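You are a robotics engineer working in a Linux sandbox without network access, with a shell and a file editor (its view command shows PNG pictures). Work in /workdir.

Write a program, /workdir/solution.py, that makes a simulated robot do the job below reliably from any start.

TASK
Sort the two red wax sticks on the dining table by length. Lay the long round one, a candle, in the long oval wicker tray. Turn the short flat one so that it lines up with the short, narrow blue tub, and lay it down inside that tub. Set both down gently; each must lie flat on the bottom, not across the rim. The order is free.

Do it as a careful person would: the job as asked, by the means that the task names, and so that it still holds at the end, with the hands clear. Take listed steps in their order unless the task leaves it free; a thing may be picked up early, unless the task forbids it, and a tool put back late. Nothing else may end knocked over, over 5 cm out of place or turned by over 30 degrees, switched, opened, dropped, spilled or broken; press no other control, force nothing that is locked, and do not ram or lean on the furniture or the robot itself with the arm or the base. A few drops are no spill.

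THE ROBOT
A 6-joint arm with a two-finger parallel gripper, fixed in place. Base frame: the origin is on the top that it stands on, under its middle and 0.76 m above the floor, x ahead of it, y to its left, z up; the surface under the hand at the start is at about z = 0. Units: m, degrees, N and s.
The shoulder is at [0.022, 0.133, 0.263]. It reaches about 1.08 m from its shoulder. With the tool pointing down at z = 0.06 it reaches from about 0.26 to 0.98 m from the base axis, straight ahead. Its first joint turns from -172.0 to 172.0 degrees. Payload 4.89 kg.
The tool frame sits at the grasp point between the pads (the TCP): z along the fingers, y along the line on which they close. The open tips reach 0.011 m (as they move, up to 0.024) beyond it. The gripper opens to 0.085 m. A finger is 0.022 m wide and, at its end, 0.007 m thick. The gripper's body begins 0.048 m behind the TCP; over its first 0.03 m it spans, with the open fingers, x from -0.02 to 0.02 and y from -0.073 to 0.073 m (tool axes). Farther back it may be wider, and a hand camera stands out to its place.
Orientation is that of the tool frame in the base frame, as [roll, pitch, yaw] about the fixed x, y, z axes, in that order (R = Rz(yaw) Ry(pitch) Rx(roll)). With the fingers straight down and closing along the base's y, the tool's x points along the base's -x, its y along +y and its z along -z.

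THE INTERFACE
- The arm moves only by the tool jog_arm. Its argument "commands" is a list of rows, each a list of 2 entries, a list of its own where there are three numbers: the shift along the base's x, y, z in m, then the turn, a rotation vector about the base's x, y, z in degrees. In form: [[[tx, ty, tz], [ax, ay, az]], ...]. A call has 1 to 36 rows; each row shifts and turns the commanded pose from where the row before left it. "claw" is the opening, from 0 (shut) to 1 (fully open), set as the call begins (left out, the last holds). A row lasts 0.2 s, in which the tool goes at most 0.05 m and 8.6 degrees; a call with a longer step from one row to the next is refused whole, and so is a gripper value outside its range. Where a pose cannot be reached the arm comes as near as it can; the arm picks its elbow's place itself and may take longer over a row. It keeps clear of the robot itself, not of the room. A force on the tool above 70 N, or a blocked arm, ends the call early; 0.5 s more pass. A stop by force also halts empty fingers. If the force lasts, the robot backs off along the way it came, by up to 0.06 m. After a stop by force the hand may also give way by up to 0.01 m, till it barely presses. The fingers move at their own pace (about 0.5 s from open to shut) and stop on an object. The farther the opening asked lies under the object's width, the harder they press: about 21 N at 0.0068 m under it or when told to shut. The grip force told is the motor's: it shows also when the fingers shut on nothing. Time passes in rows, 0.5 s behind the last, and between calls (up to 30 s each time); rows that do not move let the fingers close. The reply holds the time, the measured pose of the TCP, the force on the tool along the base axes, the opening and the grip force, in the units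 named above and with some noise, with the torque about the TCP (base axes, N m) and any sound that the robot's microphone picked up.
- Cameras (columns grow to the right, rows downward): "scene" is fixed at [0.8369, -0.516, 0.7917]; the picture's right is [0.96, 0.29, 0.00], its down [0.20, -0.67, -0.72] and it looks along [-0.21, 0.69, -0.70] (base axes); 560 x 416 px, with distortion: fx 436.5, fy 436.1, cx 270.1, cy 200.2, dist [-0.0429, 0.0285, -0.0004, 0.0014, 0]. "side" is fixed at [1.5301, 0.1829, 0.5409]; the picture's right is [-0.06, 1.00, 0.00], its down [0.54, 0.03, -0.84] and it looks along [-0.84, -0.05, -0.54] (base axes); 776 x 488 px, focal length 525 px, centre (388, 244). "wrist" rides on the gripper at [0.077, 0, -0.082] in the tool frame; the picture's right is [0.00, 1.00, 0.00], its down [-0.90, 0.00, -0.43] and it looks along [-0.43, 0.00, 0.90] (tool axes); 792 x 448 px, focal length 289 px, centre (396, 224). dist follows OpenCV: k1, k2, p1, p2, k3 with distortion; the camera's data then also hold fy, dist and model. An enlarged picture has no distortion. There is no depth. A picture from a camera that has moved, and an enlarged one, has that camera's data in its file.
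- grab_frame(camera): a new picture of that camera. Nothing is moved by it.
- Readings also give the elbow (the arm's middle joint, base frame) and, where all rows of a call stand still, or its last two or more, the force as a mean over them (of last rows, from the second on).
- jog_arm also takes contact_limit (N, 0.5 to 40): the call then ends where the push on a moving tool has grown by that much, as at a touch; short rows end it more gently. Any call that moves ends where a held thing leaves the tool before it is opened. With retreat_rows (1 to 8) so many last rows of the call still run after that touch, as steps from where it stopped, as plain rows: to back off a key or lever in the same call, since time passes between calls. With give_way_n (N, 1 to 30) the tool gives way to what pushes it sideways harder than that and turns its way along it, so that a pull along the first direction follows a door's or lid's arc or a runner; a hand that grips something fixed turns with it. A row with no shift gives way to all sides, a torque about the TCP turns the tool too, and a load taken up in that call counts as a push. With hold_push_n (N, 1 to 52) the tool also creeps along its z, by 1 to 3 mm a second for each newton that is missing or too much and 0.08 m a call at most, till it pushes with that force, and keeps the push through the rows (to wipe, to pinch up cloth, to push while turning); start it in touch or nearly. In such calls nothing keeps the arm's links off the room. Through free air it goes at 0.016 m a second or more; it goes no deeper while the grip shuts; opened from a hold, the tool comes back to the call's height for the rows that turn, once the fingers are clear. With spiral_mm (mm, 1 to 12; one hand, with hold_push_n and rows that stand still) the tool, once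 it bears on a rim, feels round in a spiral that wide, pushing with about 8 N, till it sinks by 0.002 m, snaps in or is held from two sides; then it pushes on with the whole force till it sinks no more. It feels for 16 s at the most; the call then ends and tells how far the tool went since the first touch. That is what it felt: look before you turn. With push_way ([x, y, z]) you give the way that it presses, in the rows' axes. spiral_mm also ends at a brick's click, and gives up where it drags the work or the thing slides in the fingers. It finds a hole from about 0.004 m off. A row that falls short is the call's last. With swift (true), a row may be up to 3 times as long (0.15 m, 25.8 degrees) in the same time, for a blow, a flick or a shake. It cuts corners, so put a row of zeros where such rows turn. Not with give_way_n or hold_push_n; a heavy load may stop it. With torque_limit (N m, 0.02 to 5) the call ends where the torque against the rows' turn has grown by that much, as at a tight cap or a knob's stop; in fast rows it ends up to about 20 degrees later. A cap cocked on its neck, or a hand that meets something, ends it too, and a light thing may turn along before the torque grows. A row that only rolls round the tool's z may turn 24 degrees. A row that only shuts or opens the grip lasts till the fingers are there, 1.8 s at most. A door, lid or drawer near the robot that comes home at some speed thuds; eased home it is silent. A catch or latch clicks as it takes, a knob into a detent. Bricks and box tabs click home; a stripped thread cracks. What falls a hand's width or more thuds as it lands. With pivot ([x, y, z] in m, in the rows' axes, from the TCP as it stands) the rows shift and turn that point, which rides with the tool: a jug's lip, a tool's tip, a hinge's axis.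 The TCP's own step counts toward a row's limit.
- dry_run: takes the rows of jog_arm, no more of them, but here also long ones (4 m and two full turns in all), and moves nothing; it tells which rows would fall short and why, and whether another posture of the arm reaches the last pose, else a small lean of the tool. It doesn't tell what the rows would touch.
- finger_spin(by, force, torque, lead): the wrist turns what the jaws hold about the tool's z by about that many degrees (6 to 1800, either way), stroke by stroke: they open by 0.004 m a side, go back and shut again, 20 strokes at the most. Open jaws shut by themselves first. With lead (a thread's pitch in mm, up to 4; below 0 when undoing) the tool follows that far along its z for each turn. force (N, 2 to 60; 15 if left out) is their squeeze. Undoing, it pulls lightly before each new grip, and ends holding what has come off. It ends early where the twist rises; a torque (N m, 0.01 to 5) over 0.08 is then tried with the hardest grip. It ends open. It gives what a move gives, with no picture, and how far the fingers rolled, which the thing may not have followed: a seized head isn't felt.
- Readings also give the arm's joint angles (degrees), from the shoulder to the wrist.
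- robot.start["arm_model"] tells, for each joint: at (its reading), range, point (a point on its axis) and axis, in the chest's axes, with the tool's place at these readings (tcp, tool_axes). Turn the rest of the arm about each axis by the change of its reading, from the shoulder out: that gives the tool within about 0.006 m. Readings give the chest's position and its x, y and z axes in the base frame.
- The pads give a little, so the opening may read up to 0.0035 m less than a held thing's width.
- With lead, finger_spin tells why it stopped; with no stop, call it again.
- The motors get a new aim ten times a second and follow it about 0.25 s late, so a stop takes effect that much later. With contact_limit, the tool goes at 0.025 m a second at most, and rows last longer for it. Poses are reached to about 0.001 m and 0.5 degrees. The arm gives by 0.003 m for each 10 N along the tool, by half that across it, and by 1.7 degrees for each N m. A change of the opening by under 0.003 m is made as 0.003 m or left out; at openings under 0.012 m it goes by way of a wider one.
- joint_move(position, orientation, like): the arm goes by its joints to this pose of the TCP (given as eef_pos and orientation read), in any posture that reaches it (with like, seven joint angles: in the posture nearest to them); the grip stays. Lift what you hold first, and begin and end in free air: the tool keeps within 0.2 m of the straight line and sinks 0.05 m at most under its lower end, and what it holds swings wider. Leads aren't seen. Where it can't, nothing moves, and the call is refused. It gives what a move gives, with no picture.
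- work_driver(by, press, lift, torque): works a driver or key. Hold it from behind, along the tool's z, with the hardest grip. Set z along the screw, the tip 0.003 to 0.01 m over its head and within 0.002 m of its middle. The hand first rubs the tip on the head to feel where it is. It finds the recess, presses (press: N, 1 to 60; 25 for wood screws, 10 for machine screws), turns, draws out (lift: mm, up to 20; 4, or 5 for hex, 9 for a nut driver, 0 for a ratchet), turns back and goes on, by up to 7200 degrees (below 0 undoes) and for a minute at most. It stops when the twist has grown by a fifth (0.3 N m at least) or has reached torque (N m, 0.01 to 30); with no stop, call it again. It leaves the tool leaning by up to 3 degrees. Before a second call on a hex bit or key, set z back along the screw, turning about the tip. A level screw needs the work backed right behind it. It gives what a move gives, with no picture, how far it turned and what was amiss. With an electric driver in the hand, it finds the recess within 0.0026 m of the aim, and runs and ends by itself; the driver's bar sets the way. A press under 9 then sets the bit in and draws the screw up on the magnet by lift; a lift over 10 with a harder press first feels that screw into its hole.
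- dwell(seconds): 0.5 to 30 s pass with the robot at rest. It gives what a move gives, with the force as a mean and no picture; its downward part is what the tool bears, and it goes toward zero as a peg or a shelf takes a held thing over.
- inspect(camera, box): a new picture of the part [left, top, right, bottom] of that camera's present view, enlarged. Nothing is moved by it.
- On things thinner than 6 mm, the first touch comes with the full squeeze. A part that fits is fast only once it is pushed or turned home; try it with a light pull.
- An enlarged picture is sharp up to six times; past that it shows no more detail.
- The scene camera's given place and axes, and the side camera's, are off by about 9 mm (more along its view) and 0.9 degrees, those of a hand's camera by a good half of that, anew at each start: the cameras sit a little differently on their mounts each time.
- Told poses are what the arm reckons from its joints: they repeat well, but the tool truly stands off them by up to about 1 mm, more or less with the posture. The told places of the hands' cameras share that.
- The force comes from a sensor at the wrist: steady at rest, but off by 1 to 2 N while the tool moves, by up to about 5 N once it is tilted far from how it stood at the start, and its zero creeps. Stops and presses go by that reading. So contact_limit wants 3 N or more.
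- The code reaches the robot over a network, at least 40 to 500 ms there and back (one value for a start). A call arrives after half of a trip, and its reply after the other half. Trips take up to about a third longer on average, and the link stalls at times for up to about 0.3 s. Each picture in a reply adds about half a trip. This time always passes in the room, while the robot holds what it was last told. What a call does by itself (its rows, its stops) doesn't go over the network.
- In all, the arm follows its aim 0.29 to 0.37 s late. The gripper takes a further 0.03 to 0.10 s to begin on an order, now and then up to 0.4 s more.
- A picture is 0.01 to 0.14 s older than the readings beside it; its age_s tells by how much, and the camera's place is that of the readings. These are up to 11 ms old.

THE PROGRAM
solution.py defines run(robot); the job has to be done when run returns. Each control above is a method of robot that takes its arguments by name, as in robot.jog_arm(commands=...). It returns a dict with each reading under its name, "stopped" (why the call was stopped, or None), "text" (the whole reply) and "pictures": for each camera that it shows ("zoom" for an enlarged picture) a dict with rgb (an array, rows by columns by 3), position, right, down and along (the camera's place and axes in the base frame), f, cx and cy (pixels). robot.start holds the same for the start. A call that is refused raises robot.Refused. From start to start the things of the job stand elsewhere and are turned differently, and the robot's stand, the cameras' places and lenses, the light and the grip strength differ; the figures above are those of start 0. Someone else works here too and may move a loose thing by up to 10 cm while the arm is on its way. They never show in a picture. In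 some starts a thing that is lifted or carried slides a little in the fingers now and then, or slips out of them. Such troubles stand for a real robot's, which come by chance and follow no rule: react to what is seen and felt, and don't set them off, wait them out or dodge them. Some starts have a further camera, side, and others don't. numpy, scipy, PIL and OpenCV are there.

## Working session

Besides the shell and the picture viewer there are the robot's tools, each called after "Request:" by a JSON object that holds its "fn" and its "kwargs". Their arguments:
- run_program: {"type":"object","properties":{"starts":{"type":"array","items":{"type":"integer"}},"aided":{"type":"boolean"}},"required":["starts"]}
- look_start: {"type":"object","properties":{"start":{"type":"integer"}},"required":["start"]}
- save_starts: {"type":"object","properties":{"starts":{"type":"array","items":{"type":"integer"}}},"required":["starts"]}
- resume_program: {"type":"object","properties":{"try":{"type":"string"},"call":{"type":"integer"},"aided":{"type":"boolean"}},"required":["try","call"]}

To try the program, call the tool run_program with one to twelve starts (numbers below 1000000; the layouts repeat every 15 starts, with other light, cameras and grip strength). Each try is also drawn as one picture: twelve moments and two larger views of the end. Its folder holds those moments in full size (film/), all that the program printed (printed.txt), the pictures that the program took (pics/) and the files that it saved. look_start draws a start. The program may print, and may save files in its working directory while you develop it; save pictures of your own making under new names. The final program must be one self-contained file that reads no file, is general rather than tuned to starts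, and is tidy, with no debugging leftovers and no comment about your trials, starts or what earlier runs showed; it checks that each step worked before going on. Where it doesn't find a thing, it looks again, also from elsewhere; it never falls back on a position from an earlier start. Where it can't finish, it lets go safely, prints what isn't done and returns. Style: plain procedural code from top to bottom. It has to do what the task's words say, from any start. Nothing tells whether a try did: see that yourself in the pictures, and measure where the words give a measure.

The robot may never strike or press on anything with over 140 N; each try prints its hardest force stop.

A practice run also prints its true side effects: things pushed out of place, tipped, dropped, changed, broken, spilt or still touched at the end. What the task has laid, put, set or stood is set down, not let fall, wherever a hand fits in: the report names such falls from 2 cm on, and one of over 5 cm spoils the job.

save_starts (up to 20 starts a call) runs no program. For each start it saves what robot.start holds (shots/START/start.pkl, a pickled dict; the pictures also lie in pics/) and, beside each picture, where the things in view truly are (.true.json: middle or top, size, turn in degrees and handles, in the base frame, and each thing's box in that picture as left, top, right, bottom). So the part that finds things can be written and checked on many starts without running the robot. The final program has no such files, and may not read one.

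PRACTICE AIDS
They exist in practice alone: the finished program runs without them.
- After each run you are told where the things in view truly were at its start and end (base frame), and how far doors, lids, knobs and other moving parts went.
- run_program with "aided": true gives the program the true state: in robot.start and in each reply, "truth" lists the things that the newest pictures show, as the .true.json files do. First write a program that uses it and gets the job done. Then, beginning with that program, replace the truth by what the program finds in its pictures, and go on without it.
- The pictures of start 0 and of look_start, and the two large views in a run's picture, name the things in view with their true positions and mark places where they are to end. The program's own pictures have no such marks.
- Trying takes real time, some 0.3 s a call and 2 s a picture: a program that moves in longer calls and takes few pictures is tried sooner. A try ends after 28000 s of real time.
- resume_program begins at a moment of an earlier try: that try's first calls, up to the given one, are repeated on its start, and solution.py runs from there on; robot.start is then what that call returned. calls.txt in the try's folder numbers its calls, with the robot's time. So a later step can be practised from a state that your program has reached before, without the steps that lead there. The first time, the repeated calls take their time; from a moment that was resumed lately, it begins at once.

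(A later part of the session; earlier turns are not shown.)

View /workdir/pics/m_scene0.png

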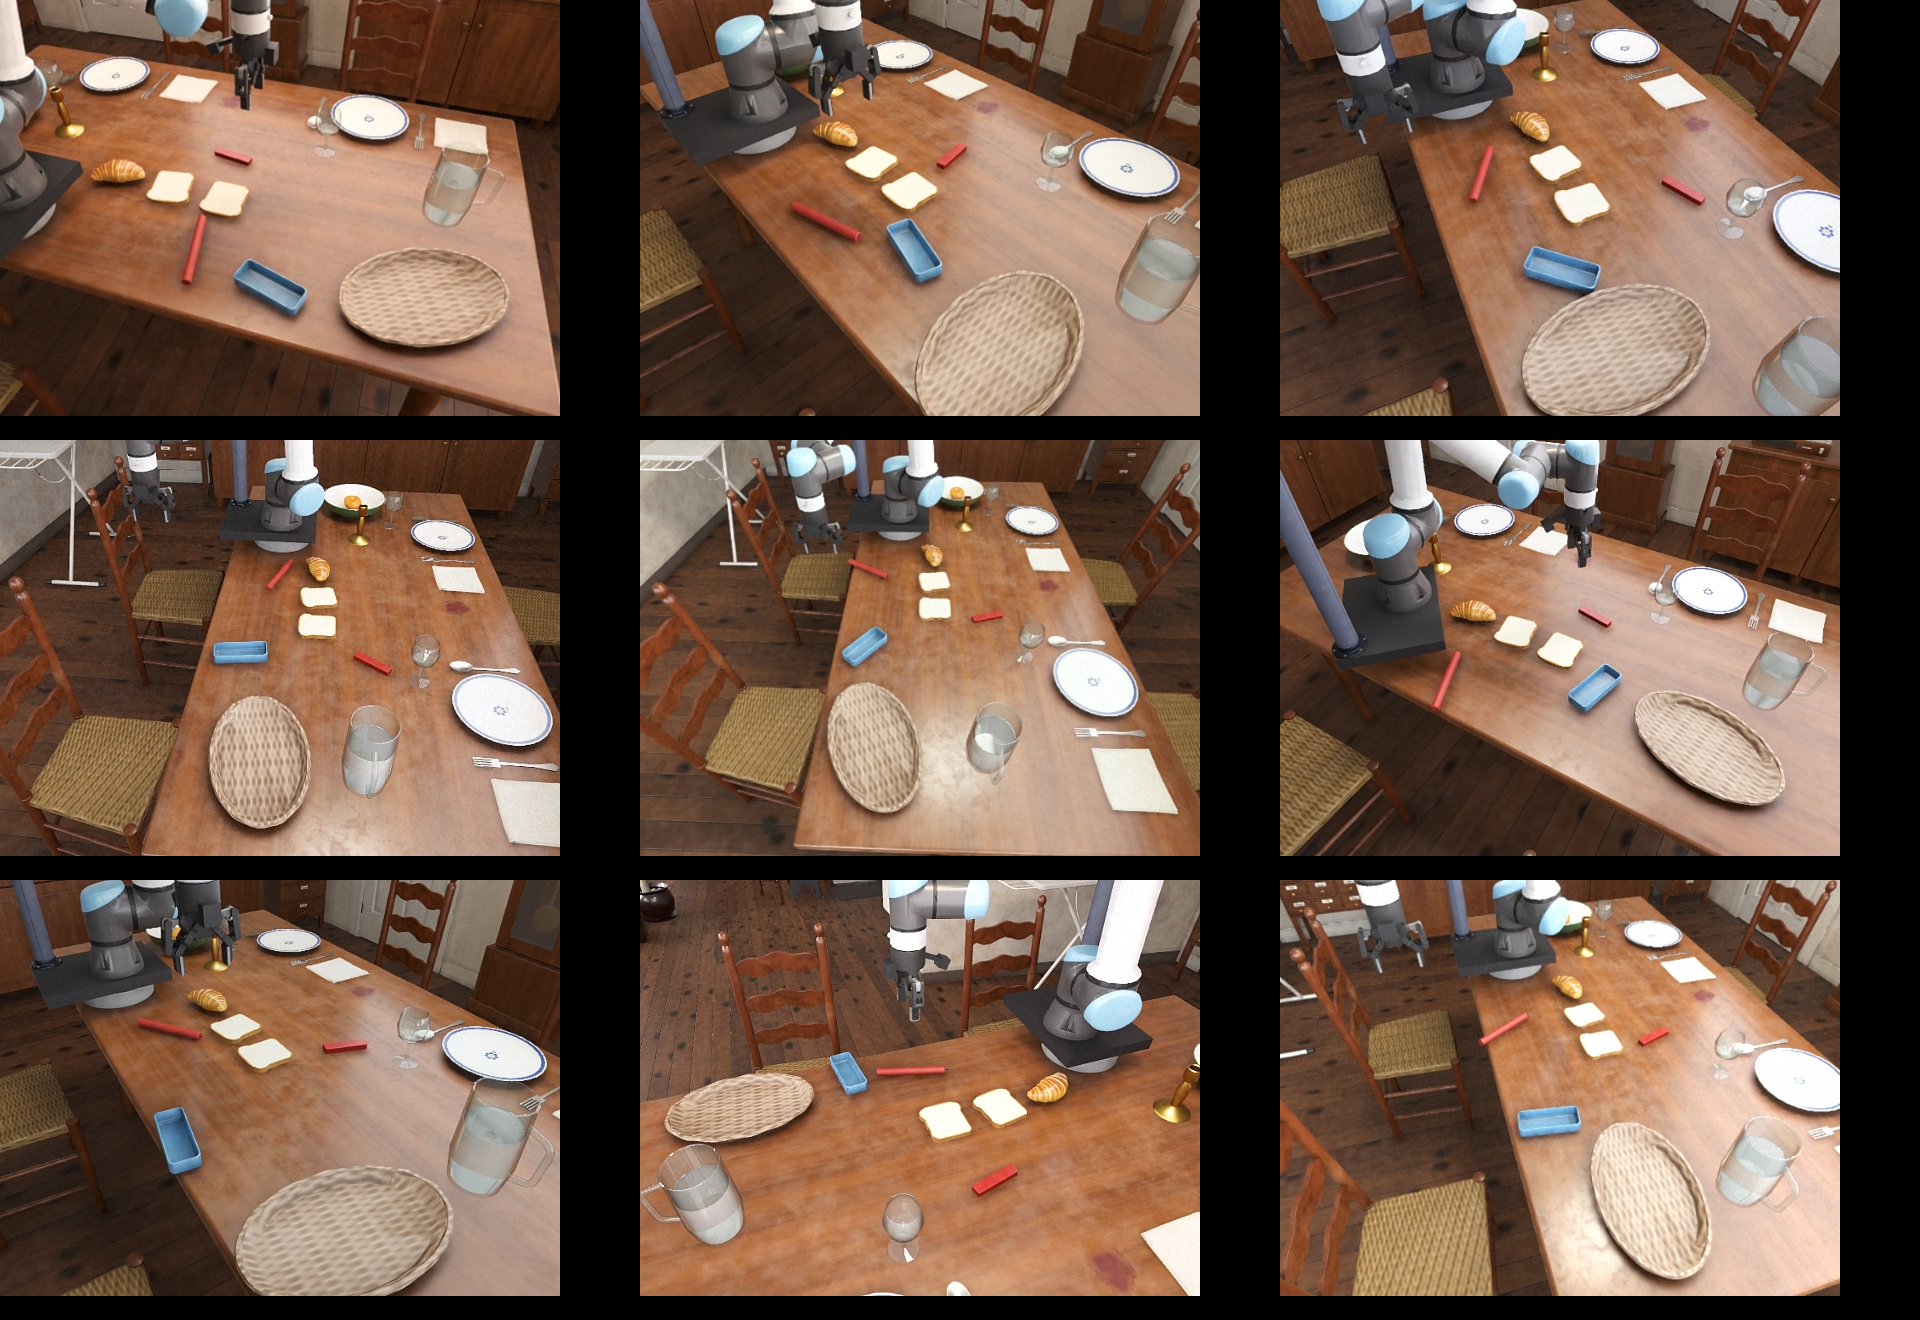

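View /workdir/pics/m_scene1.png

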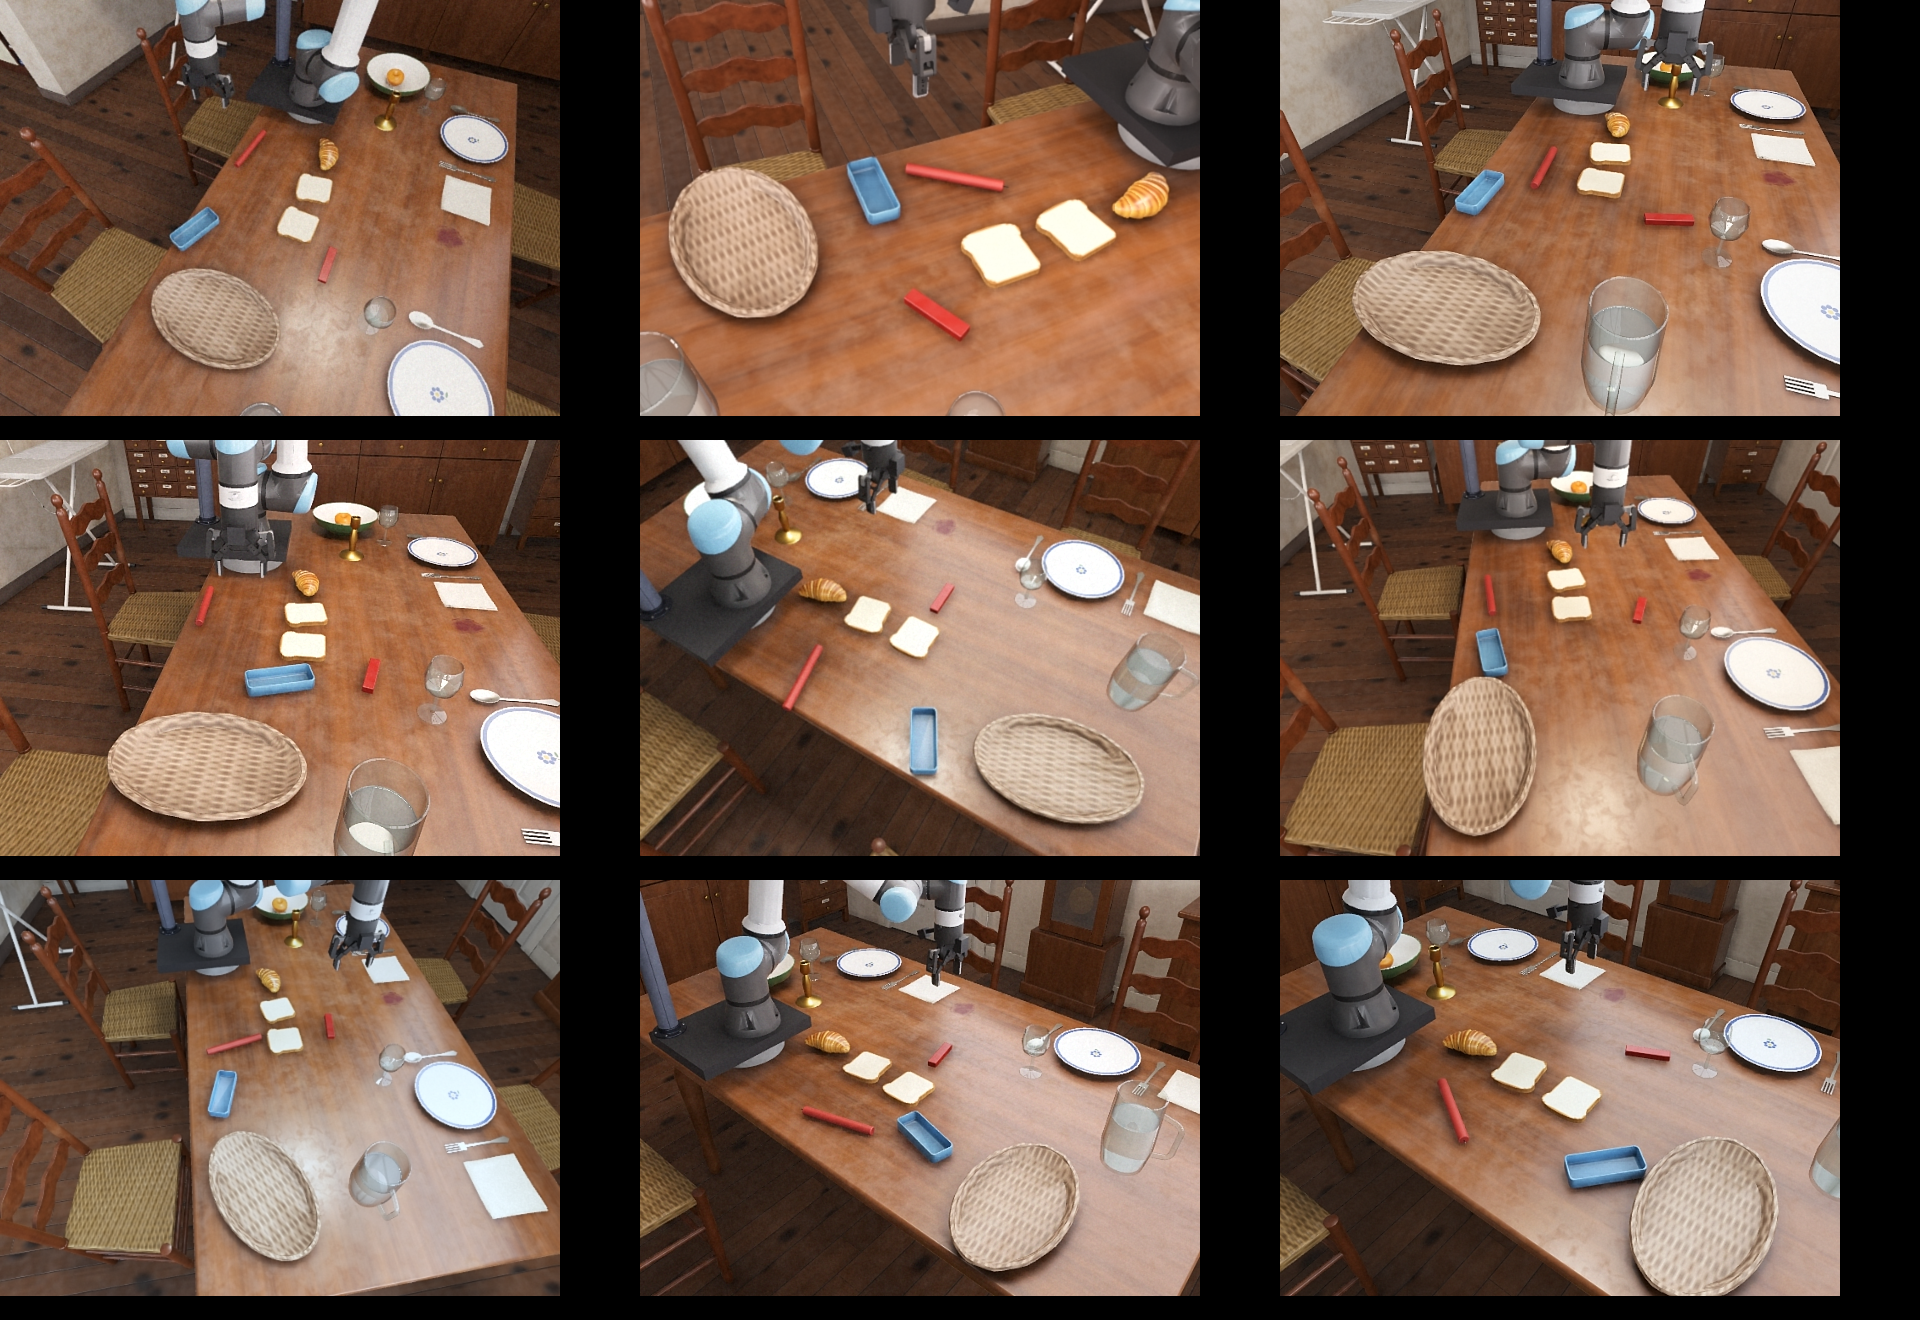

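View /workdir/pics/m_wrist0.png

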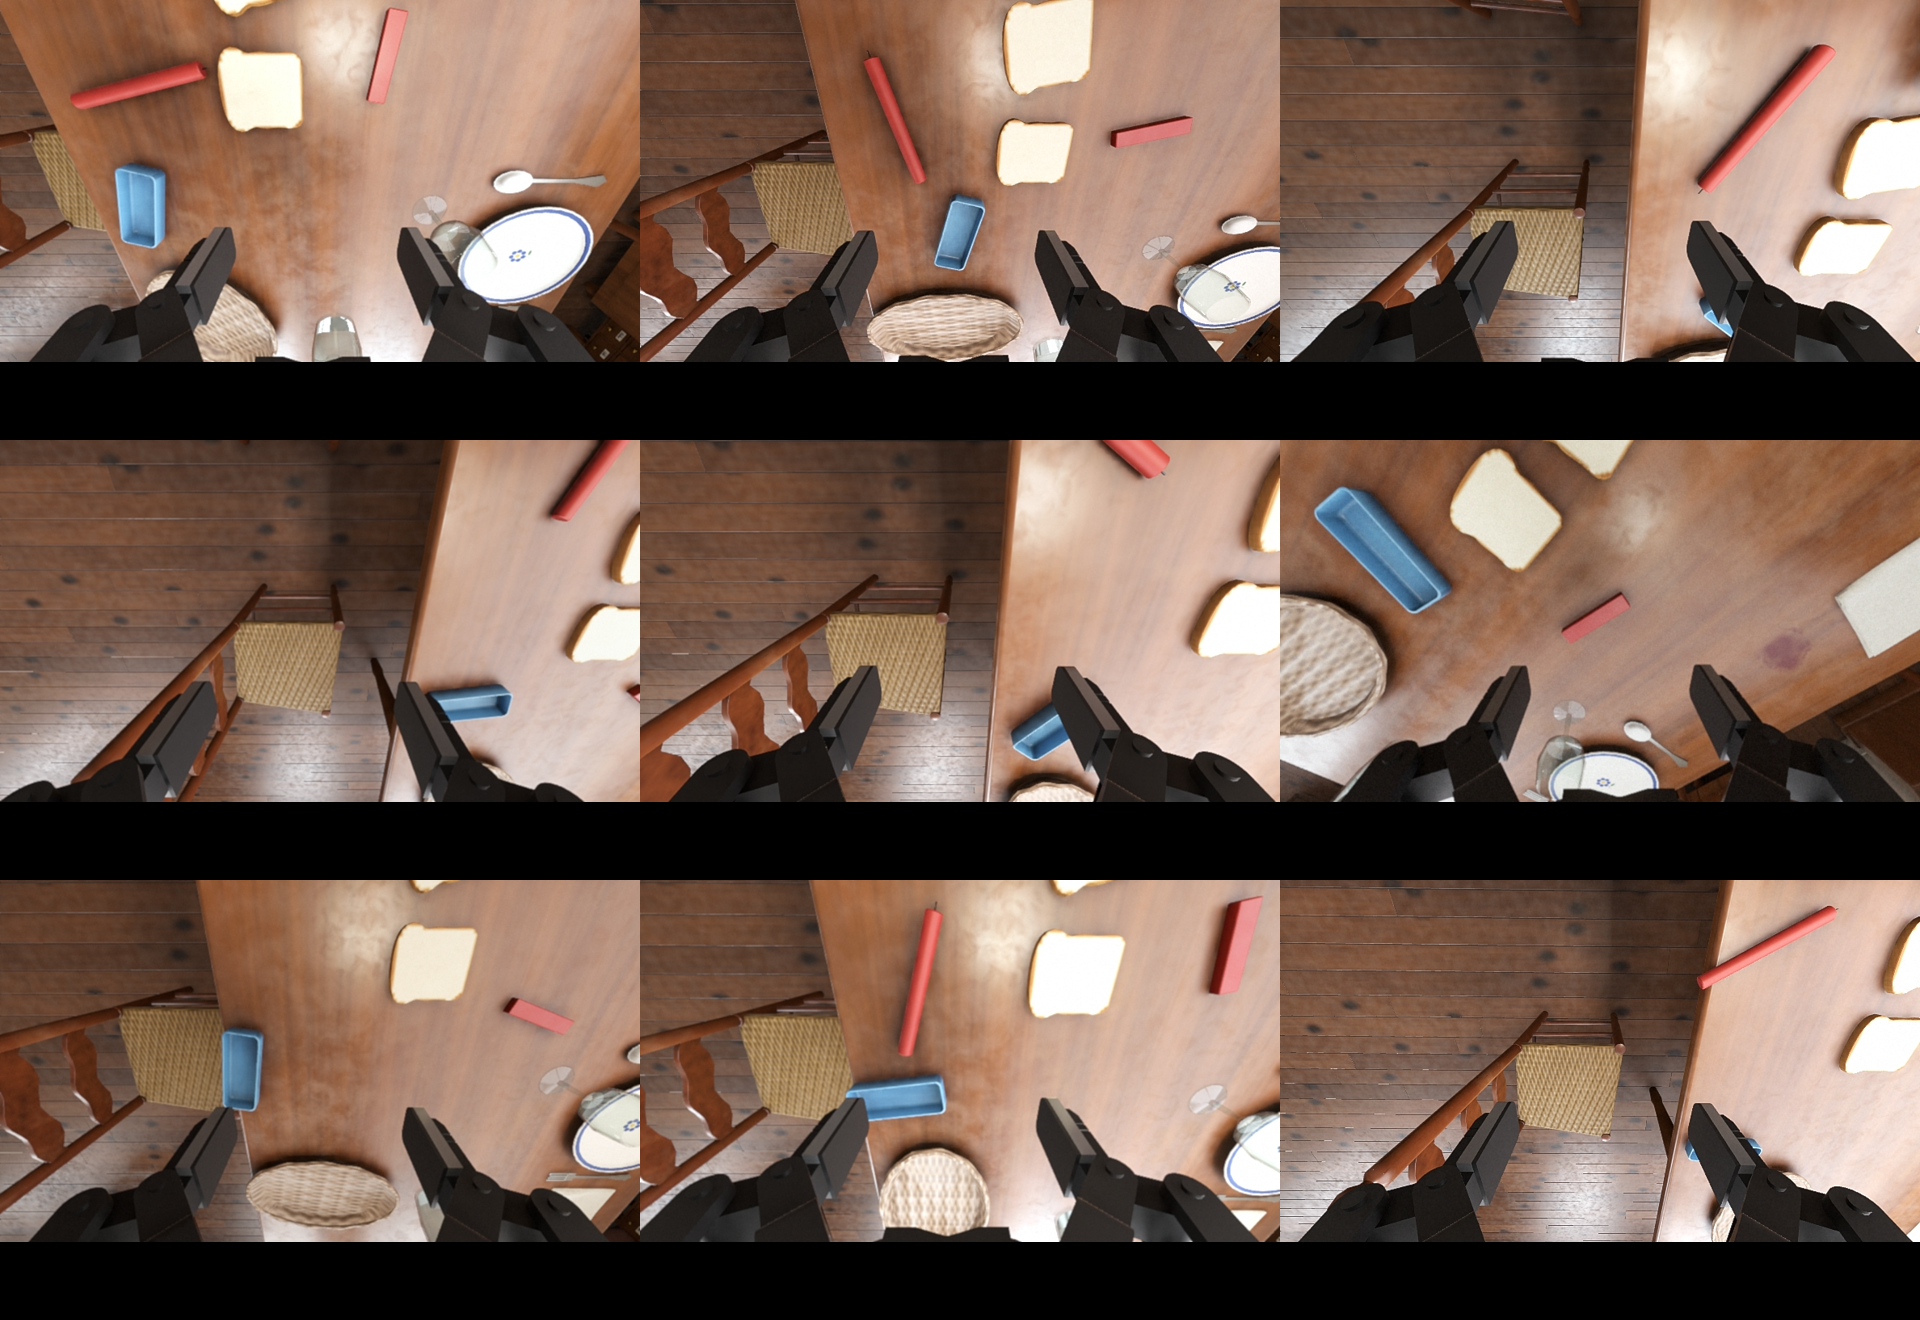

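```bash
cd /workdir; python3 -c "
from PIL import Image
for n,c in enumerate(['side']):
  for part in range(2):
    ims=[Image.open(f'shots/{s}/pics/000_{c}.png').convert('RGB') for s in range(part*9,part*9+9)]
    W,H=640,410
    o=Image.new('RGB',(W*3,H*3))
    for i,m in enumerate(ims):
        m.thumbnail((W,H)); o.paste(m,(i%3*W,i//3*H))
    o.save(f'pics/m_{c}{part}.png')
"
```

```text
(no output)
```

View /workdir/pics/m_side0.png

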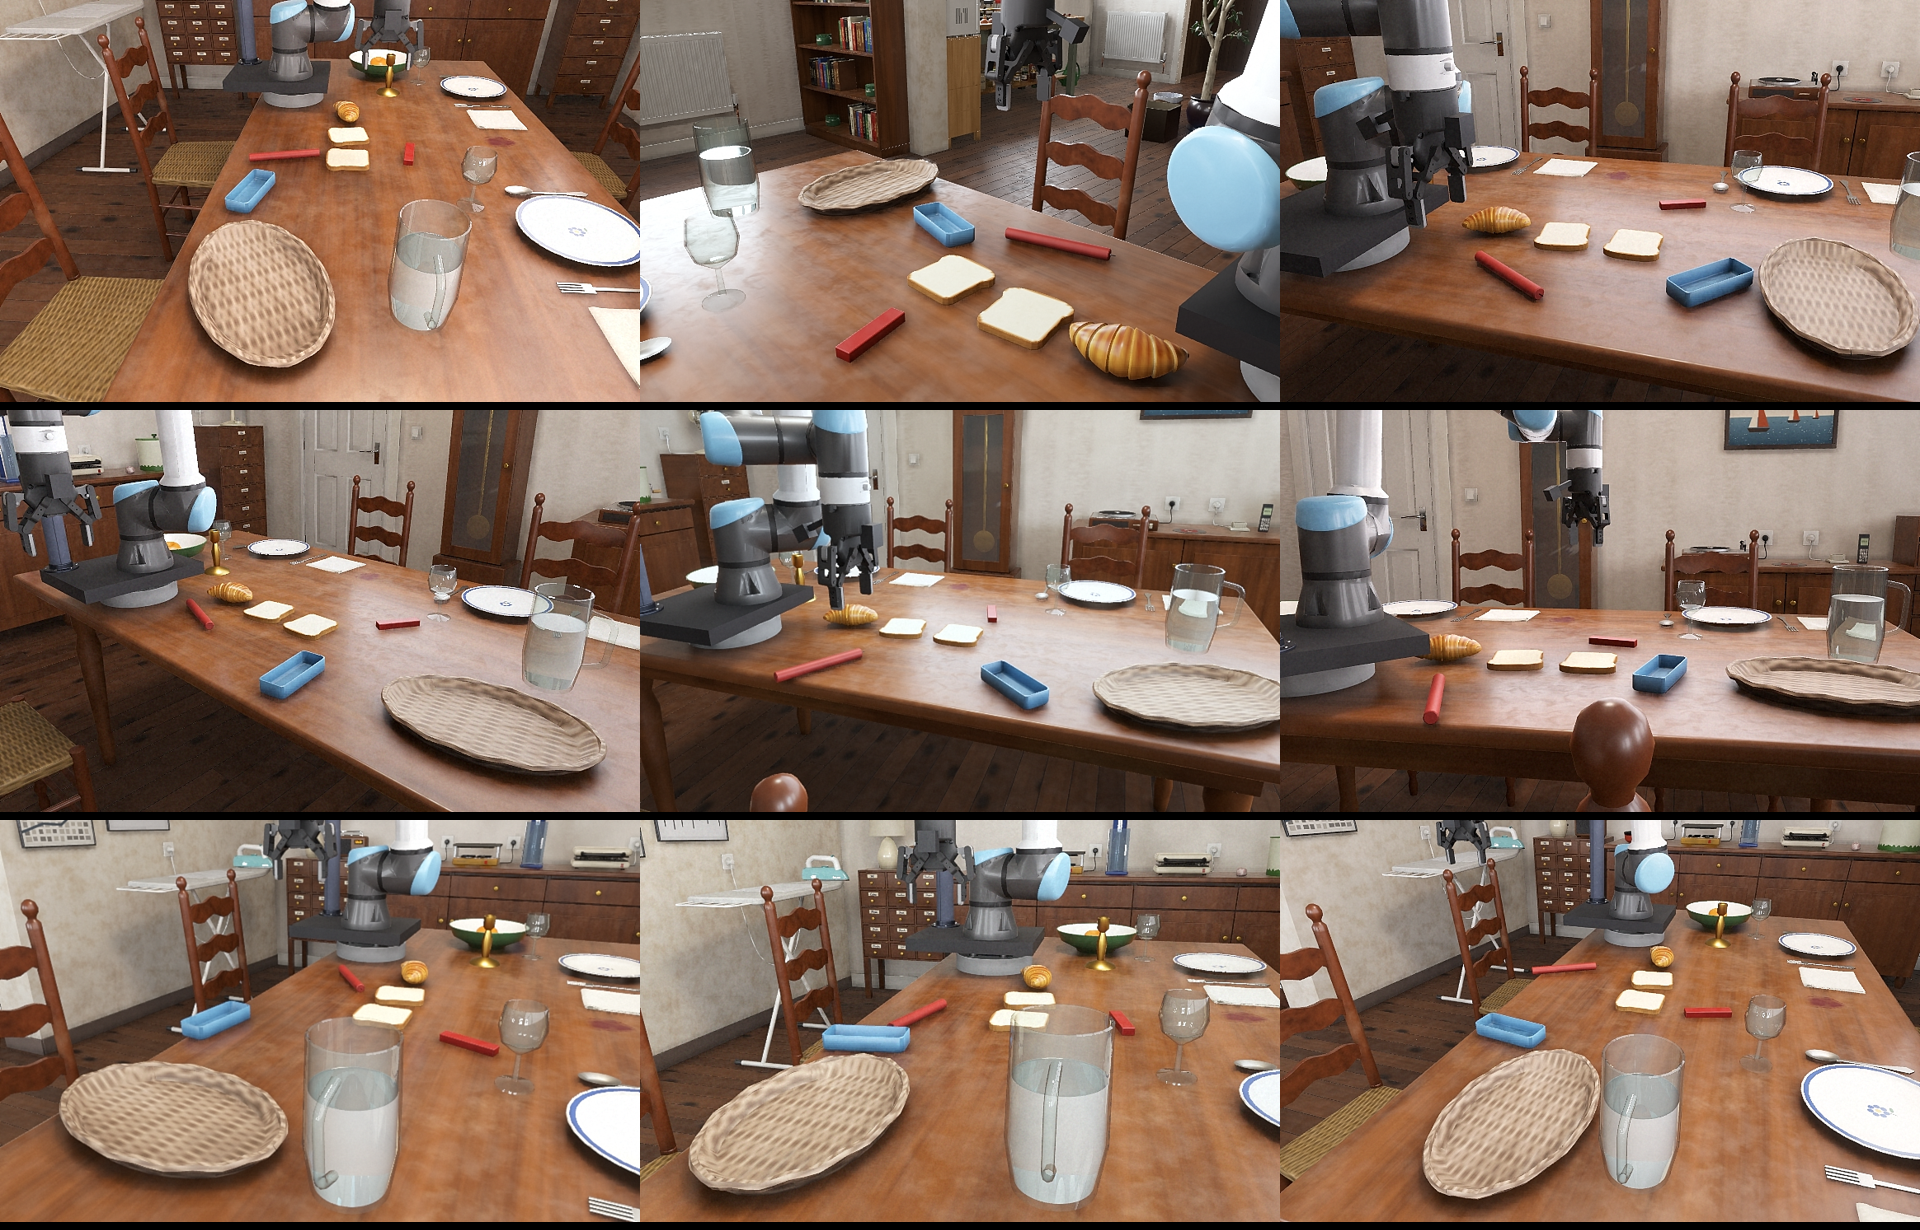

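```bash
cd /workdir; cat > solution.py <<'E'
import numpy as np, pickle, os, time
from scipy.spatial.transform import Rotation as Rot
LOG=[]
def pose(r): return np.array(r['eef_pos']), Rot.from_euler('xyz', r['orientation'], degrees=True).as_matrix()
def down(h): return Rot.from_euler('z',h,degrees=True).as_matrix()@np.diag([-1.,1,-1])
def rows(r,p,R,step=0.04,turn=8.0):
    p0,R0=pose(r); d=np.array(p)-p0; w=Rot.from_matrix(R@R0.T).as_rotvec(degrees=True)
    n=int(max(1,np.ceil(np.linalg.norm(d)/step),np.ceil(np.linalg.norm(w)/turn)))
    return [[(d/n).tolist(),(w/n).tolist()]]*n
def run(robot):
    print(os.getcwd())
    r=robot.start
    print(r.keys())
    T={t['name']:t for t in r['truth'] if 'centre' in t} if isinstance(r['truth'],list) else r['truth']
    print(T)
    def go(p,R,tag,**k):
        nonlocal r
        t=time.time()
        r=robot.jog_arm(commands=rows(r,p,R,k.pop('step',0.04)),**k)
        print(tag,np.round(p,4),r['eef_pos'],r['orientation'],r['wrist_force'],r['grip_width'],r['grasp_force'],r['stopped'],r['time_s'],list(r['pictures']),round(time.time()-t,1))
        LOG.append((tag,r))
    go([0.55,0.15,0.40],down(0),'over')
    print(r['text'])
    for x in (0.95,1.0,1.05):
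        q=robot.dry_run(commands=[[(np.array([x,0,0.03])-r['eef_pos']).tolist(),[0,0,0]]]); print(q)
    s=T['bottle wax stick']; h=(s['yaw']+90)%180-90; c=np.array(s['centre'])
    go([c[0],c[1],0.15],down(h),'hover',claw=0.55)
    go([c[0],c[1],0.06],down(h),'low')
    go([c[0],c[1],0.026],down(h),'down',contact_limit=4)
    go([c[0],c[1],0.026],down(h),'shut',claw=0)
    print(r['text'])
    go([c[0],c[1],0.10],down(h),'lift')
    s=T['laundry tablet tub']; h=(s['yaw']+90)%180-90; c=np.array(s['centre'])
    go([c[0],c[1],0.10],down(h),'overtub')
    go([c[0],c[1],0.065],down(h),'overtub2')
    go([c[0],c[1],0.02],down(h),'set',contact_limit=4,step=0.005)
    print(r['text'])
    go(r['eef_pos'],down(h),'open',claw=0.033/0.085)
    for cam,box in (('scene',[230,200,310,320]),('side',[260,150,350,270])):
        q=robot.inspect(camera=cam,box=box); LOG.append(('zoom',q)); print(q.keys(),{k:v for k,v in q['pictures']['zoom'].items() if k!='rgb'})
    go([c[0],c[1],0.12],down(h),'up')
    q=robot.grab_frame(camera='wrist'); print(q.keys(),q['text'])
    go([c[0],c[1]+0.2,0.12],down(h),'free')
    go([c[0],c[1]+0.2,0.04],down(h),'free')
    go([c[0],c[1]+0.2,0.0],down(h),'touch',contact_limit=3,claw=0.3)
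    go([c[0],c[1]+0.2,0.04],down(h),'free',claw=0.5)
    go([c[0],c[1]+0.2,0.0],down(h),'touch',contact_limit=3,step=0.002)
    go([c[0],c[1]+0.2,0.2],down(h),'free')
    pickle.dump(LOG,open('log.pkl','wb'))
E
```

```text
(no output)
```

Request:
{"fn": "run_program", "kwargs": {"starts": [0], "aided": true}}

```text
start 0: the program ran to its end; ended at 35 s after 23 calls; force stops 0; side effects: laundry tablet tub was pushed out of place; bottle wax stick is still touched; laundry tablet tub is still touched; picture: runs/002_start0/film.png
truly, at the start (base frame, m): candle middle [0.492, 0.03, 0.011], turned -167.0 degrees; wicker tray top [0.995, 0.051, 0.008], turned -153.0 degrees; bottle wax stick middle [0.459, 0.369, 0.008], turned -9.0 degrees; laundry tablet tub top [0.686, -0.023, 0.004], turned 164.0 degrees; slice of bread middle [0.5, 0.201, 0.007]; wine glass middle [0.7, 0.48, 0.068], turned 180.0 degrees; slice of bread middle [0.35, 0.201, 0.007]; laundry tablet tub middle [0.686, -0.023, 0.015], turned 164.0 degrees; croissant middle [0.2, 0.2, 0.027], turned -160.0 degrees
truly, at the end (base frame, m): candle middle [0.492, 0.03, 0.011], turned -167.0 degrees; wicker tray top [0.995, 0.051, 0.008], turned -153.0 degrees; bottle wax stick middle [0.685, 0.177, 0.181], turned -16.0 degrees; laundry tablet tub top [0.686, 0.177, 0.173], turned 164.0 degrees; laundry tablet tub middle [0.686, 0.177, 0.184], turned 164.0 degrees; slice of bread middle [0.5, 0.201, 0.007]; wine glass middle [0.7, 0.48, 0.068], turned 180.0 degrees; wicker tray middle [0.995, 0.051, 0.014], turned -153.0 degrees; slice of bread middle [0.35, 0.201, 0.007]; water carafe middle [1.053, 0.32, 0.095], turned 180.0 degrees
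303]
orientation: [180.0, 0.0, 163.7]
wrist_force: [-0.8, -0.1, 1.9]
torque: [0.06, 0.09, 0.0]
grip_width: 0.0251
grasp_force: 20.9
joint angles: [-14.4, 40.6, 0.0, 102.4, 143.0, 90.0, 1.9]
elbow: [0.3301, -0.0622, 0.5861]
joints allow a turn about the tool's z of: [170.0, -170.0]
chest position: [0.0, -0.0002, 0.2628]
chest axes: [[1.0, 0.0, 0.0], [0.0, 1.0, 0.0], [0.0, 0.0, 1.0]]
stopped in row 10: the force on the tool changed by as much as was asked; the commanded pose now lies on the row's line, as far along as the tool got
open [ 0.6864 -0.0224  0.0303] [0.6864, -0.0224, 0.0304] [180.0, 0.0, 164.2] [0.1, 0.0, 0.7] 0.0288 0.2 None 20.4 [] 3.1
dict_keys(['stopped', 'text', '3.43 times; it has an f, cx and cy of its own', 'truth', 'pictures']) {'position': array([ 0.8369, -0.516 ,  0.7917]), 'right': array([0.9574, 0.2887, 0.    ]), 'down': array([ 0.2008, -0.6661, -0.7183]), 'along': array([-0.2074,  0.6877, -0.6957]), 'f': 1497.9, 'cx': 280.5, 'cy': 0.5, 'age_s': 0.053}
dict_keys(['stopped', 'text', '4.07 times; it has an f, cx and cy of its own', 'truth', 'pictures']) {'position': array([1.5301, 0.1829, 0.5409]), 'right': array([-0.0622,  0.9981,  0.    ]), 'down': array([ 0.5364,  0.0334, -0.8433]), 'along': array([-0.8417, -0.0524, -0.5374]), 'f': 2133.4, 'cx': 725.5, 'cy': 382.3, 'age_s': 0.023}
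up [ 0.686 -0.023  0.12 ] [0.6855, -0.023, 0.1201] [180.0, 0.0, 164.2] [0.3, 0.2, -1.6] 0.0288 0.0 None 22.4 [] 3.3
dict_keys(['stopped', 'text', 'taken', 'truth', 'pictures']) taken
free [0.686 0.177 0.12 ] [0.6864, 0.1761, 0.1203] [-180.0, -0.1, 163.7] [0.3, -0.5, -1.0] 0.0288 0.0 None 25.7 [] 6.0
free [0.686 0.177 0.04 ] [0.6862, 0.1771, 0.0402] [180.0, -0.2, 164.2] [-0.1, -0.4, -0.6] 0.0288 0.0 None 28.1 [] 4.5
touch [0.686 0.177 0.   ] [0.686, 0.1771, 0.0304] [180.0, -0.2, 164.2] [0.1, -0.3, 0.2] 0.0267 0.0 stopped in row 1: the force on the tool changed by as much as was asked; the commanded pose now lies on the row's line, as far along as the tool got 29.6 [] 3.1
free [0.686 0.177 0.04 ] [0.6859, 0.1771, 0.0405] [-179.9, 0.4, 163.8] [0.5, -0.4, -1.1] 0.0301 0.0 None 30.6 [] 1.9
touch [0.686 0.177 0.   ] [0.6858, 0.1771, 0.0318] [-179.9, 0.2, 163.8] [0.4, -0.3, 0.2] 0.0301 0.0 stopped in row 6: the force on the tool changed by as much as was asked; the commanded pose now lies on the row's line, as far along as the tool got 32.6 [] 3.6
free [0.686 0.177 0.2  ] [0.6855, 0.1773, 0.2002] [179.9, -0.1, 163.8] [0.3, -0.1, -1.3] 0.0301 0.1 None 34.5 [] 3.5
```

```bash
cd /workdir; ls runs/002_start0 runs/002_start0/pics; cut -c1-700 runs/002_start0/printed.txt | head -70
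```

```text
runs/002_start0:
calls.txt
film
film.png
log.pkl
pics
printed.txt
solution.py

runs/002_start0/pics:
000_scene.json
000_scene.png
000_side.json
000_side.png
000_wrist.json
000_wrist.png
017_zoom.json
017_zoom.png
018_zoom.json
018_zoom.png
021_wrist.json
021_wrist.png
/workdir/runs/002_start0
dict_keys(['stopped', 'text', 'time_s', 'eef_pos', 'orientation', 'wrist_force', 'torque', 'grip_width', 'grasp_force', 'joint angles', 'elbow', 'chest position', 'chest axes', 'truth', 'pictures', 'arm_model'])
{'candle': {'name': 'candle', 'centre': [0.492, 0.03, 0.011], 'size': [0.022, 0.19, 0.022], 'yaw': -167.0, 'tilt': 0, 'foot_top_z': [0.0, 0.022]}, 'bottle wax stick': {'name': 'bottle wax stick', 'centre': [0.459, 0.369, 0.008], 'size': [0.11, 0.025, 0.016], 'yaw': -9.0, 'tilt': 0, 'foot_top_z': [0.0, 0.016]}, 'slice of bread': {'name': 'slice of bread', 'centre': [0.35, 0.201, 0.007], 'corners': [[0.308, 0.147, 0.01], [0.405, 0.161, 0.007], [0.383, 0.261, 0.011], [0.296, 0.243, 0.01]], 'top_z': 0.013}, 'wine glass': {'name': 'wine glass', 'centre': [0.7, 0.48, 0.068], 'size': [0.074, 0.074, 0.135], 'yaw': 180.0, 'tilt': 0, 'foot_top_z': [0.0, 0.135]}, 'laundry tablet tub': {'name': 'laundry
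over [0.55 0.15 0.4 ] [0.5494, 0.1497, 0.4004] [179.9, 0.1, 180.0] [0.2, 0.0, -0.4] 0.0853 0.0 None 1.8 [] 2.6
time_s: 1.8
eef_pos: [0.5494, 0.1497, 0.4004]
orientation: [179.9, 0.1, 180.0]
wrist_force: [0.2, 0.0, -0.4]
torque: [-0.01, 0.01, -0.02]
grip_width: 0.0853
grasp_force: 0.0
joint angles: [1.8, 0.5, 0.0, 96.2, 96.8, 89.9, 1.7]
elbow: [0.0641, 0.007, 0.6879]
joints allow a turn about the tool's z of: [170.0, -170.0]
chest position: [0.0, -0.0002, 0.2628]
chest axes: [[1.0, 0.0, 0.0], [0.0, 1.0, 0.0], [0.0, 0.0, 1.0]]
{'stopped': None, 'text': 'every row is in reach', 'every row is in reach': '', 'truth': [{'name': 'candle', 'centre': [0.492, 0.03, 0.011], 'size': [0.022, 0.19, 0.022], 'yaw': -167.0, 'tilt': 0, 'foot_top_z': [0.0, 0.022]}, {'name': 'wicker tray', 'top': [0.995, 0.051, 0.008], 'size': [0.234, 0.146], 'yaw': -153.0}, {'name': 'bottle wax stick', 'centre': [0.459, 0.369, 0.008], 'size': [0.11, 0.025, 0.016], 'yaw': -9.0, 'tilt': 0, 'foot_top_z': [0.0, 0.016]}, {'name': 'laundry tablet tub', 'top': [0.686, -0.023, 0.004], 'size': [0.144, 0.054], 'yaw': 164.0}, {'name': 'slice of bread', 'centre': [0.5, 0.201, 0.007], 'corners': [[0.449, 0.155, 0.01], [0.547, 0.152, 0.007], [0.543, 0.254, 0.01
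{'stopped': None, 'text': 'would fall short: row 1 (row 1: joint 3 at its end (1 is at the shoulder); short by 0.017 m and 0.0 degrees; no clear posture reaches the last pose from here; it does with the tool turned by [21.0, -21.0, 0.0] degrees about the base axes)', 'would fall short': 'row 1 (row 1: joint 3 at its end (1 is at the shoulder); short by 0.017 m and 0.0 degrees; no clear posture reaches the last pose from here; it does with the tool turned by [21.0, -21.0, 0.0] degrees about the base axes)', 'truth': [{'name': 'candle', 'centre': [0.492, 0.03, 0.011], 'size': [0.022, 0.19, 0.022], 'yaw': -167.0, 'tilt': 0, 'foot_top_z': [0.0, 0.022]}, {'name': 'wicker tray', 'top': [0.995, 0.0
{'stopped': None, 'text': 'would fall short: row 1 (row 1: joint 3 at its end (1 is at the shoulder); short by 0.083 m and 0.0 degrees; no clear posture reaches the last pose from here)', 'would fall short': 'row 1 (row 1: joint 3 at its end (1 is at the shoulder); short by 0.083 m and 0.0 degrees; no clear posture reaches the last pose from here)', 'truth': [{'name': 'candle', 'centre': [0.492, 0.03, 0.011], 'size': [0.022, 0.19, 0.022], 'yaw': -167.0, 'tilt': 0, 'foot_top_z': [0.0, 0.022]}, {'name': 'wicker tray', 'top': [0.995, 0.051, 0.008], 'size': [0.234, 0.146], 'yaw': -153.0}, {'name': 'bottle wax stick', 'centre': [0.459, 0.369, 0.008], 'size': [0.11, 0.025, 0.016], 'yaw': -9.0, 'ti
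hover [0.459 0.369 0.15 ] [0.4599, 0.3703, 0.1496] [-179.8, 0.0, 171.1] [0.5, -0.3, -0.1] 0.0471 0.1 None 5.1 [] 3.9
low [0.459 0.369 0.06 ] [0.4586, 0.3686, 0.0599] [-179.9, -0.1, 171.1] [0.1, -0.2, 0.3] 0.0471 0.1 None 6.6 [] 2.4
down [0.459 0.369 0.026] [0.459, 0.3688, 0.0263] [180.0, -0.1, 171.1] [0.4, -0.3, 0.6] 0.0471 0.1 None 8.8 [] 3.1
shut [0.459 0.369 0.026] [0.4597, 0.3691, 0.0263] [180.0, -0.1, 170.6] [-0.3, -0.5, 0.7] 0.0251 20.9 None 10.5 [] 3.3
time_s: 10.5
eef_pos: [0.4597, 0.3691, 0.0263]
orientation: [180.0, -0.1, 170.6]
wrist_force: [-0.3, -0.5, 0.7]
torque: [0.06, -0.05, 0.0]
grip_width: 0.0251
grasp_force: 20.9
joint angles: [28.4, 34.5, 0.0, 117.0, 151.4, 90.0, 37.8]
elbow: [0.2689, 0.121, 0.613]
joints allow a turn about the tool's z of: [130.0, -210.0]
chest position: [0.0, -0.0002, 0.2628]
chest axes: [[1.0, 0.0, 0.0], [0.0, 1.0, 0.0], [0.0, 0.0, 1.0]]
lift [0.459 0.369 0.1  ] [0.4582, 0.3686, 0.1] [179.9, 0.3, 171.1] [0.1, -0.3, -0.7] 0.0251 20.9 None 11.7 [] 2.6
overtub [ 0.686 -0.023  0.1  ] [0.6869, -0.0225, 0.0995] [180.0, -0.3, 164.1] [-0.2, 0.3, -0.8] 0.0251 20.6 None 14.9 [] 6.1
overtub2 [ 0.686 -0.023  0.065] [0.686, -0.0226, 0.0659] [179.7, 0.2, 164.1] [0.0, 0.2, -0.1] 0.0251 20.2 None 16.0 [] 2.0
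set [ 0.686 -0.023  0.02 ] [0.6864, -0.0224, 0.0303] [180.0, 0.0, 163.7] [-0.8, -0.1, 1.9] 0.0251 20.9 stopped in row 10: the force on the tool changed by as much as was asked; the commanded pose now lies on the row's line, as far along as the tool got 18.7 [] 5.1
time_s: 18.7
eef_pos: [0.6864, -0.0224, 0.0303]
orientation: [180.0, 0.0, 163.7]
wrist_force: [-0.8, -0.1, 1.9]
torque: [0.06, 0.09, 0.0]
grip_width: 0.0251
grasp_force: 20.9
joint angles: [-14.4, 40.6, 0.0, 102.4, 143.0, 90.0, 1.9]
elbow: [0.3301, -0.0622, 0.5861]
joints allow a turn about the tool's z of: [170.0, -170.0]
chest position: [0.0, -0.0002, 0.2628]
chest axes: [[1.0, 0.0, 0.0], [0.0, 1.0, 0.0], [0.0, 0.0, 1.0]]
stopped in row 10: the force on the tool changed by as much as was asked; the commanded pose now lies on the row's line, as far along as the tool got
open [ 0.6864 -0.0224  0.0303] [0.6864, -0.0224, 0.0304] [180.0, 0.0, 164.2] [0.1, 0.0, 0.7] 0.0288 0.2 None 20.4 [] 3.1
dict_keys(['stopped', 'text', '3.43 times; it has an f, cx and cy of its own', 'truth', 'pictures']) {'position': array([ 0.8369, -0.516 ,  0.7917]), 'right': array([0.9574, 0.2887, 0.    ]), 'down': array([ 0.2008, -0.6661, -0.7183]), 'along': array([-0.2074,  0.6877, -0.6957]), 'f': 1497.9, 'cx': 280.5, 'cy': 0.5, 'age_s': 0.053}
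dict_keys(['stopped', 'text', '4.07 times; it has an f, cx and cy of its own', 'truth', 'pictures']) {'position': array([1.5301, 0.1829, 0.5409]), 'right': array([-0.0622,  0.9981,  0.    ]), 'down': array([ 0.5364,  0.0334, -0.8433]), 'along': array([-0.8417, -0.0524, -0.5374]), 'f': 2133.4, 'cx': 725.5, 'cy': 382.3, 'age_s': 0.023}
up [ 0.686 -0.023  0.12 ] [0.6855, -0.023, 0.1201] [180.0, 0.0, 164.2] [0.3, 0.2, -1.6] 0.0288 0.0 None 22.4 [] 3.3
dict_keys(['stopped', 'text', 'taken', 'truth', 'pictures']) taken
free [0.686 0.177 0.12 ] [0.6864, 0.1761, 0.1203] [-180.0, -0.1, 163.7] [0.3, -0.5, -1.0] 0.0288 0.0 None 25.7 [] 6.0
free [0.686 0.177 0.04 ] [0.6862, 0.1771, 0.0402] [180.0, -0.2, 164.2] [-0.1, -0.4, -0.6] 0.0288 0.0 None 28.1 [] 4.5
touch [0.686 0.177 0.   ] [0.686, 0.1771, 0.0304] [180.0, -0.2, 164.2] [0.1, -0.3, 0.2] 0.0267 0.0 stopped in row 1: the force on the tool changed by as much as was asked; the commanded pose now lies on the row's line, as far along as the tool got 29.6 [] 3.1
free [0.686 0.177 0.04 ] [0.6859, 0.1771, 0.0405] [-179.9, 0.4, 163.8] [0.5, -0.4, -1.1] 0.0301 0.0 None 30.6 [] 1.9
touch [0.686 0.177 0.   ] [0.6858, 0.1771, 0.0318] [-179.9, 0.2, 163.8] [0.4, -0.3, 0.2] 0.0301 0.0 stopped in row 6: the force on the tool changed by as much as was asked; the commanded pose now lies on the row's line, as far along as the tool got 32.6 [] 3.6
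free [0.686 0.177 0.2  ] [0.6855, 0.1773, 0.2002] [179.9, -0.1, 163.8] [0.3, -0.1, -1.3] 0.0301 0.1 None 34.5 [] 3.5
```

View /workdir/runs/002_start0/film.png

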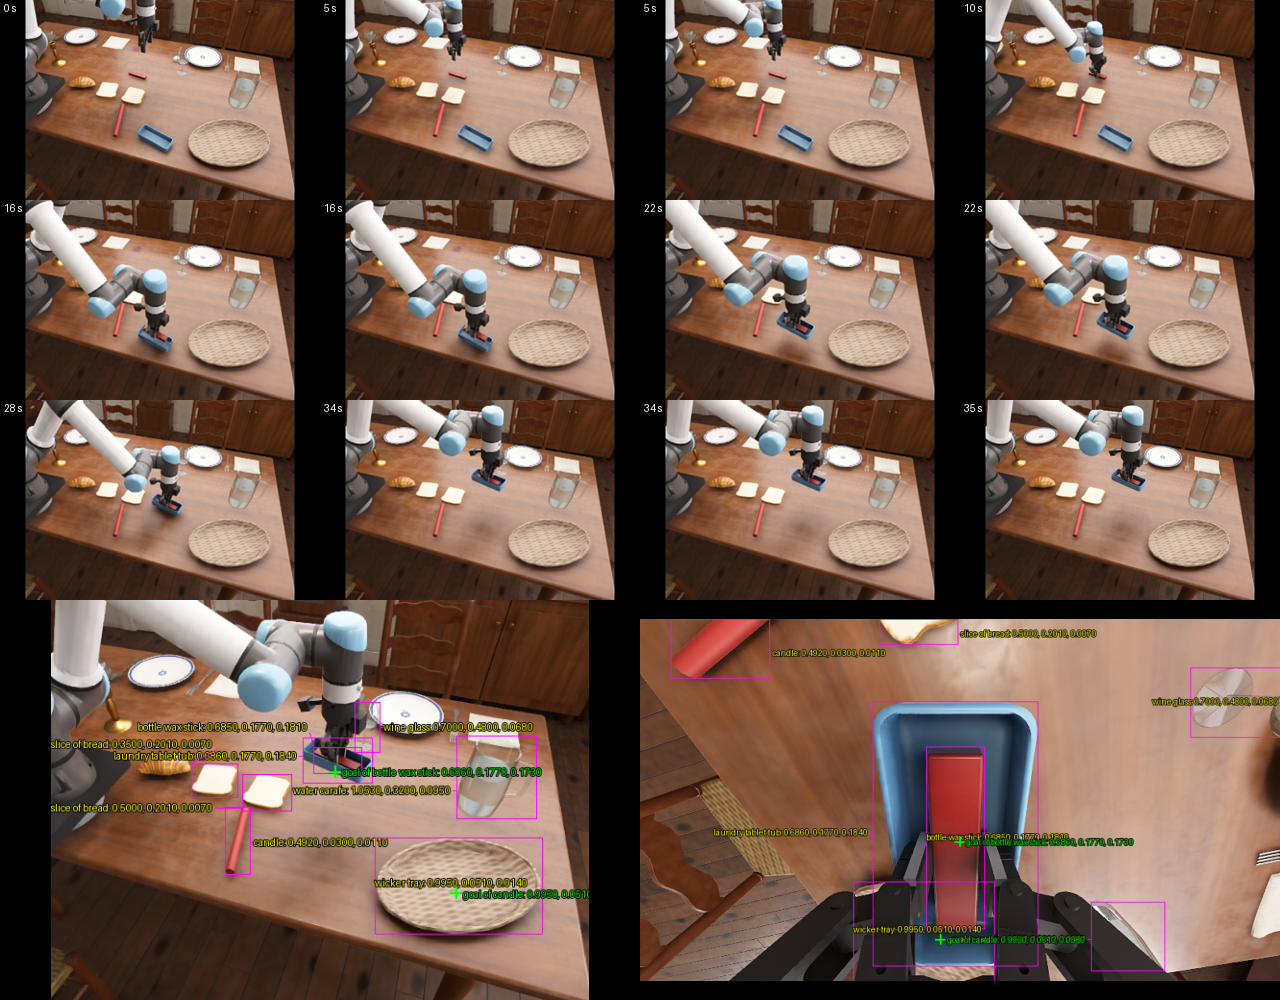

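```bash
cd /workdir; python3 -c "
from PIL import Image
a=[Image.open(f'runs/002_start0/pics/{n}.png').convert('RGB') for n in ['017_zoom','018_zoom','021_wrist']]
print([m.size for m in a])
o=Image.new('RGB',(sum(m.width for m in a),max(m.height for m in a)));x=0
for m in a:o.paste(m,(x,0));x+=m.width
o.save('pics/a.png')"; cat runs/002_start0/calls.txt | cut -c1-150 | head -30
```

```text
[(560, 414), (776, 488), (792, 448)]
1 1.8 s jog_arm
2 2.0 s dry_run
3 2.2 s dry_run
4 2.4 s dry_run
5 5.1 s jog_arm
6 6.6 s jog_arm
7 8.8 s jog_arm
8 10.5 s jog_arm
9 11.7 s jog_arm
10 14.9 s jog_arm
11 16.0 s jog_arm
12 18.7 s jog_arm
13 20.4 s jog_arm
14 20.6 s inspect
15 20.9 s inspect
16 22.4 s jog_arm
17 22.7 s grab_frame
18 25.7 s jog_arm
19 28.1 s jog_arm
20 29.6 s jog_arm
21 30.6 s jog_arm
22 32.6 s jog_arm
23 34.5 s jog_arm
```

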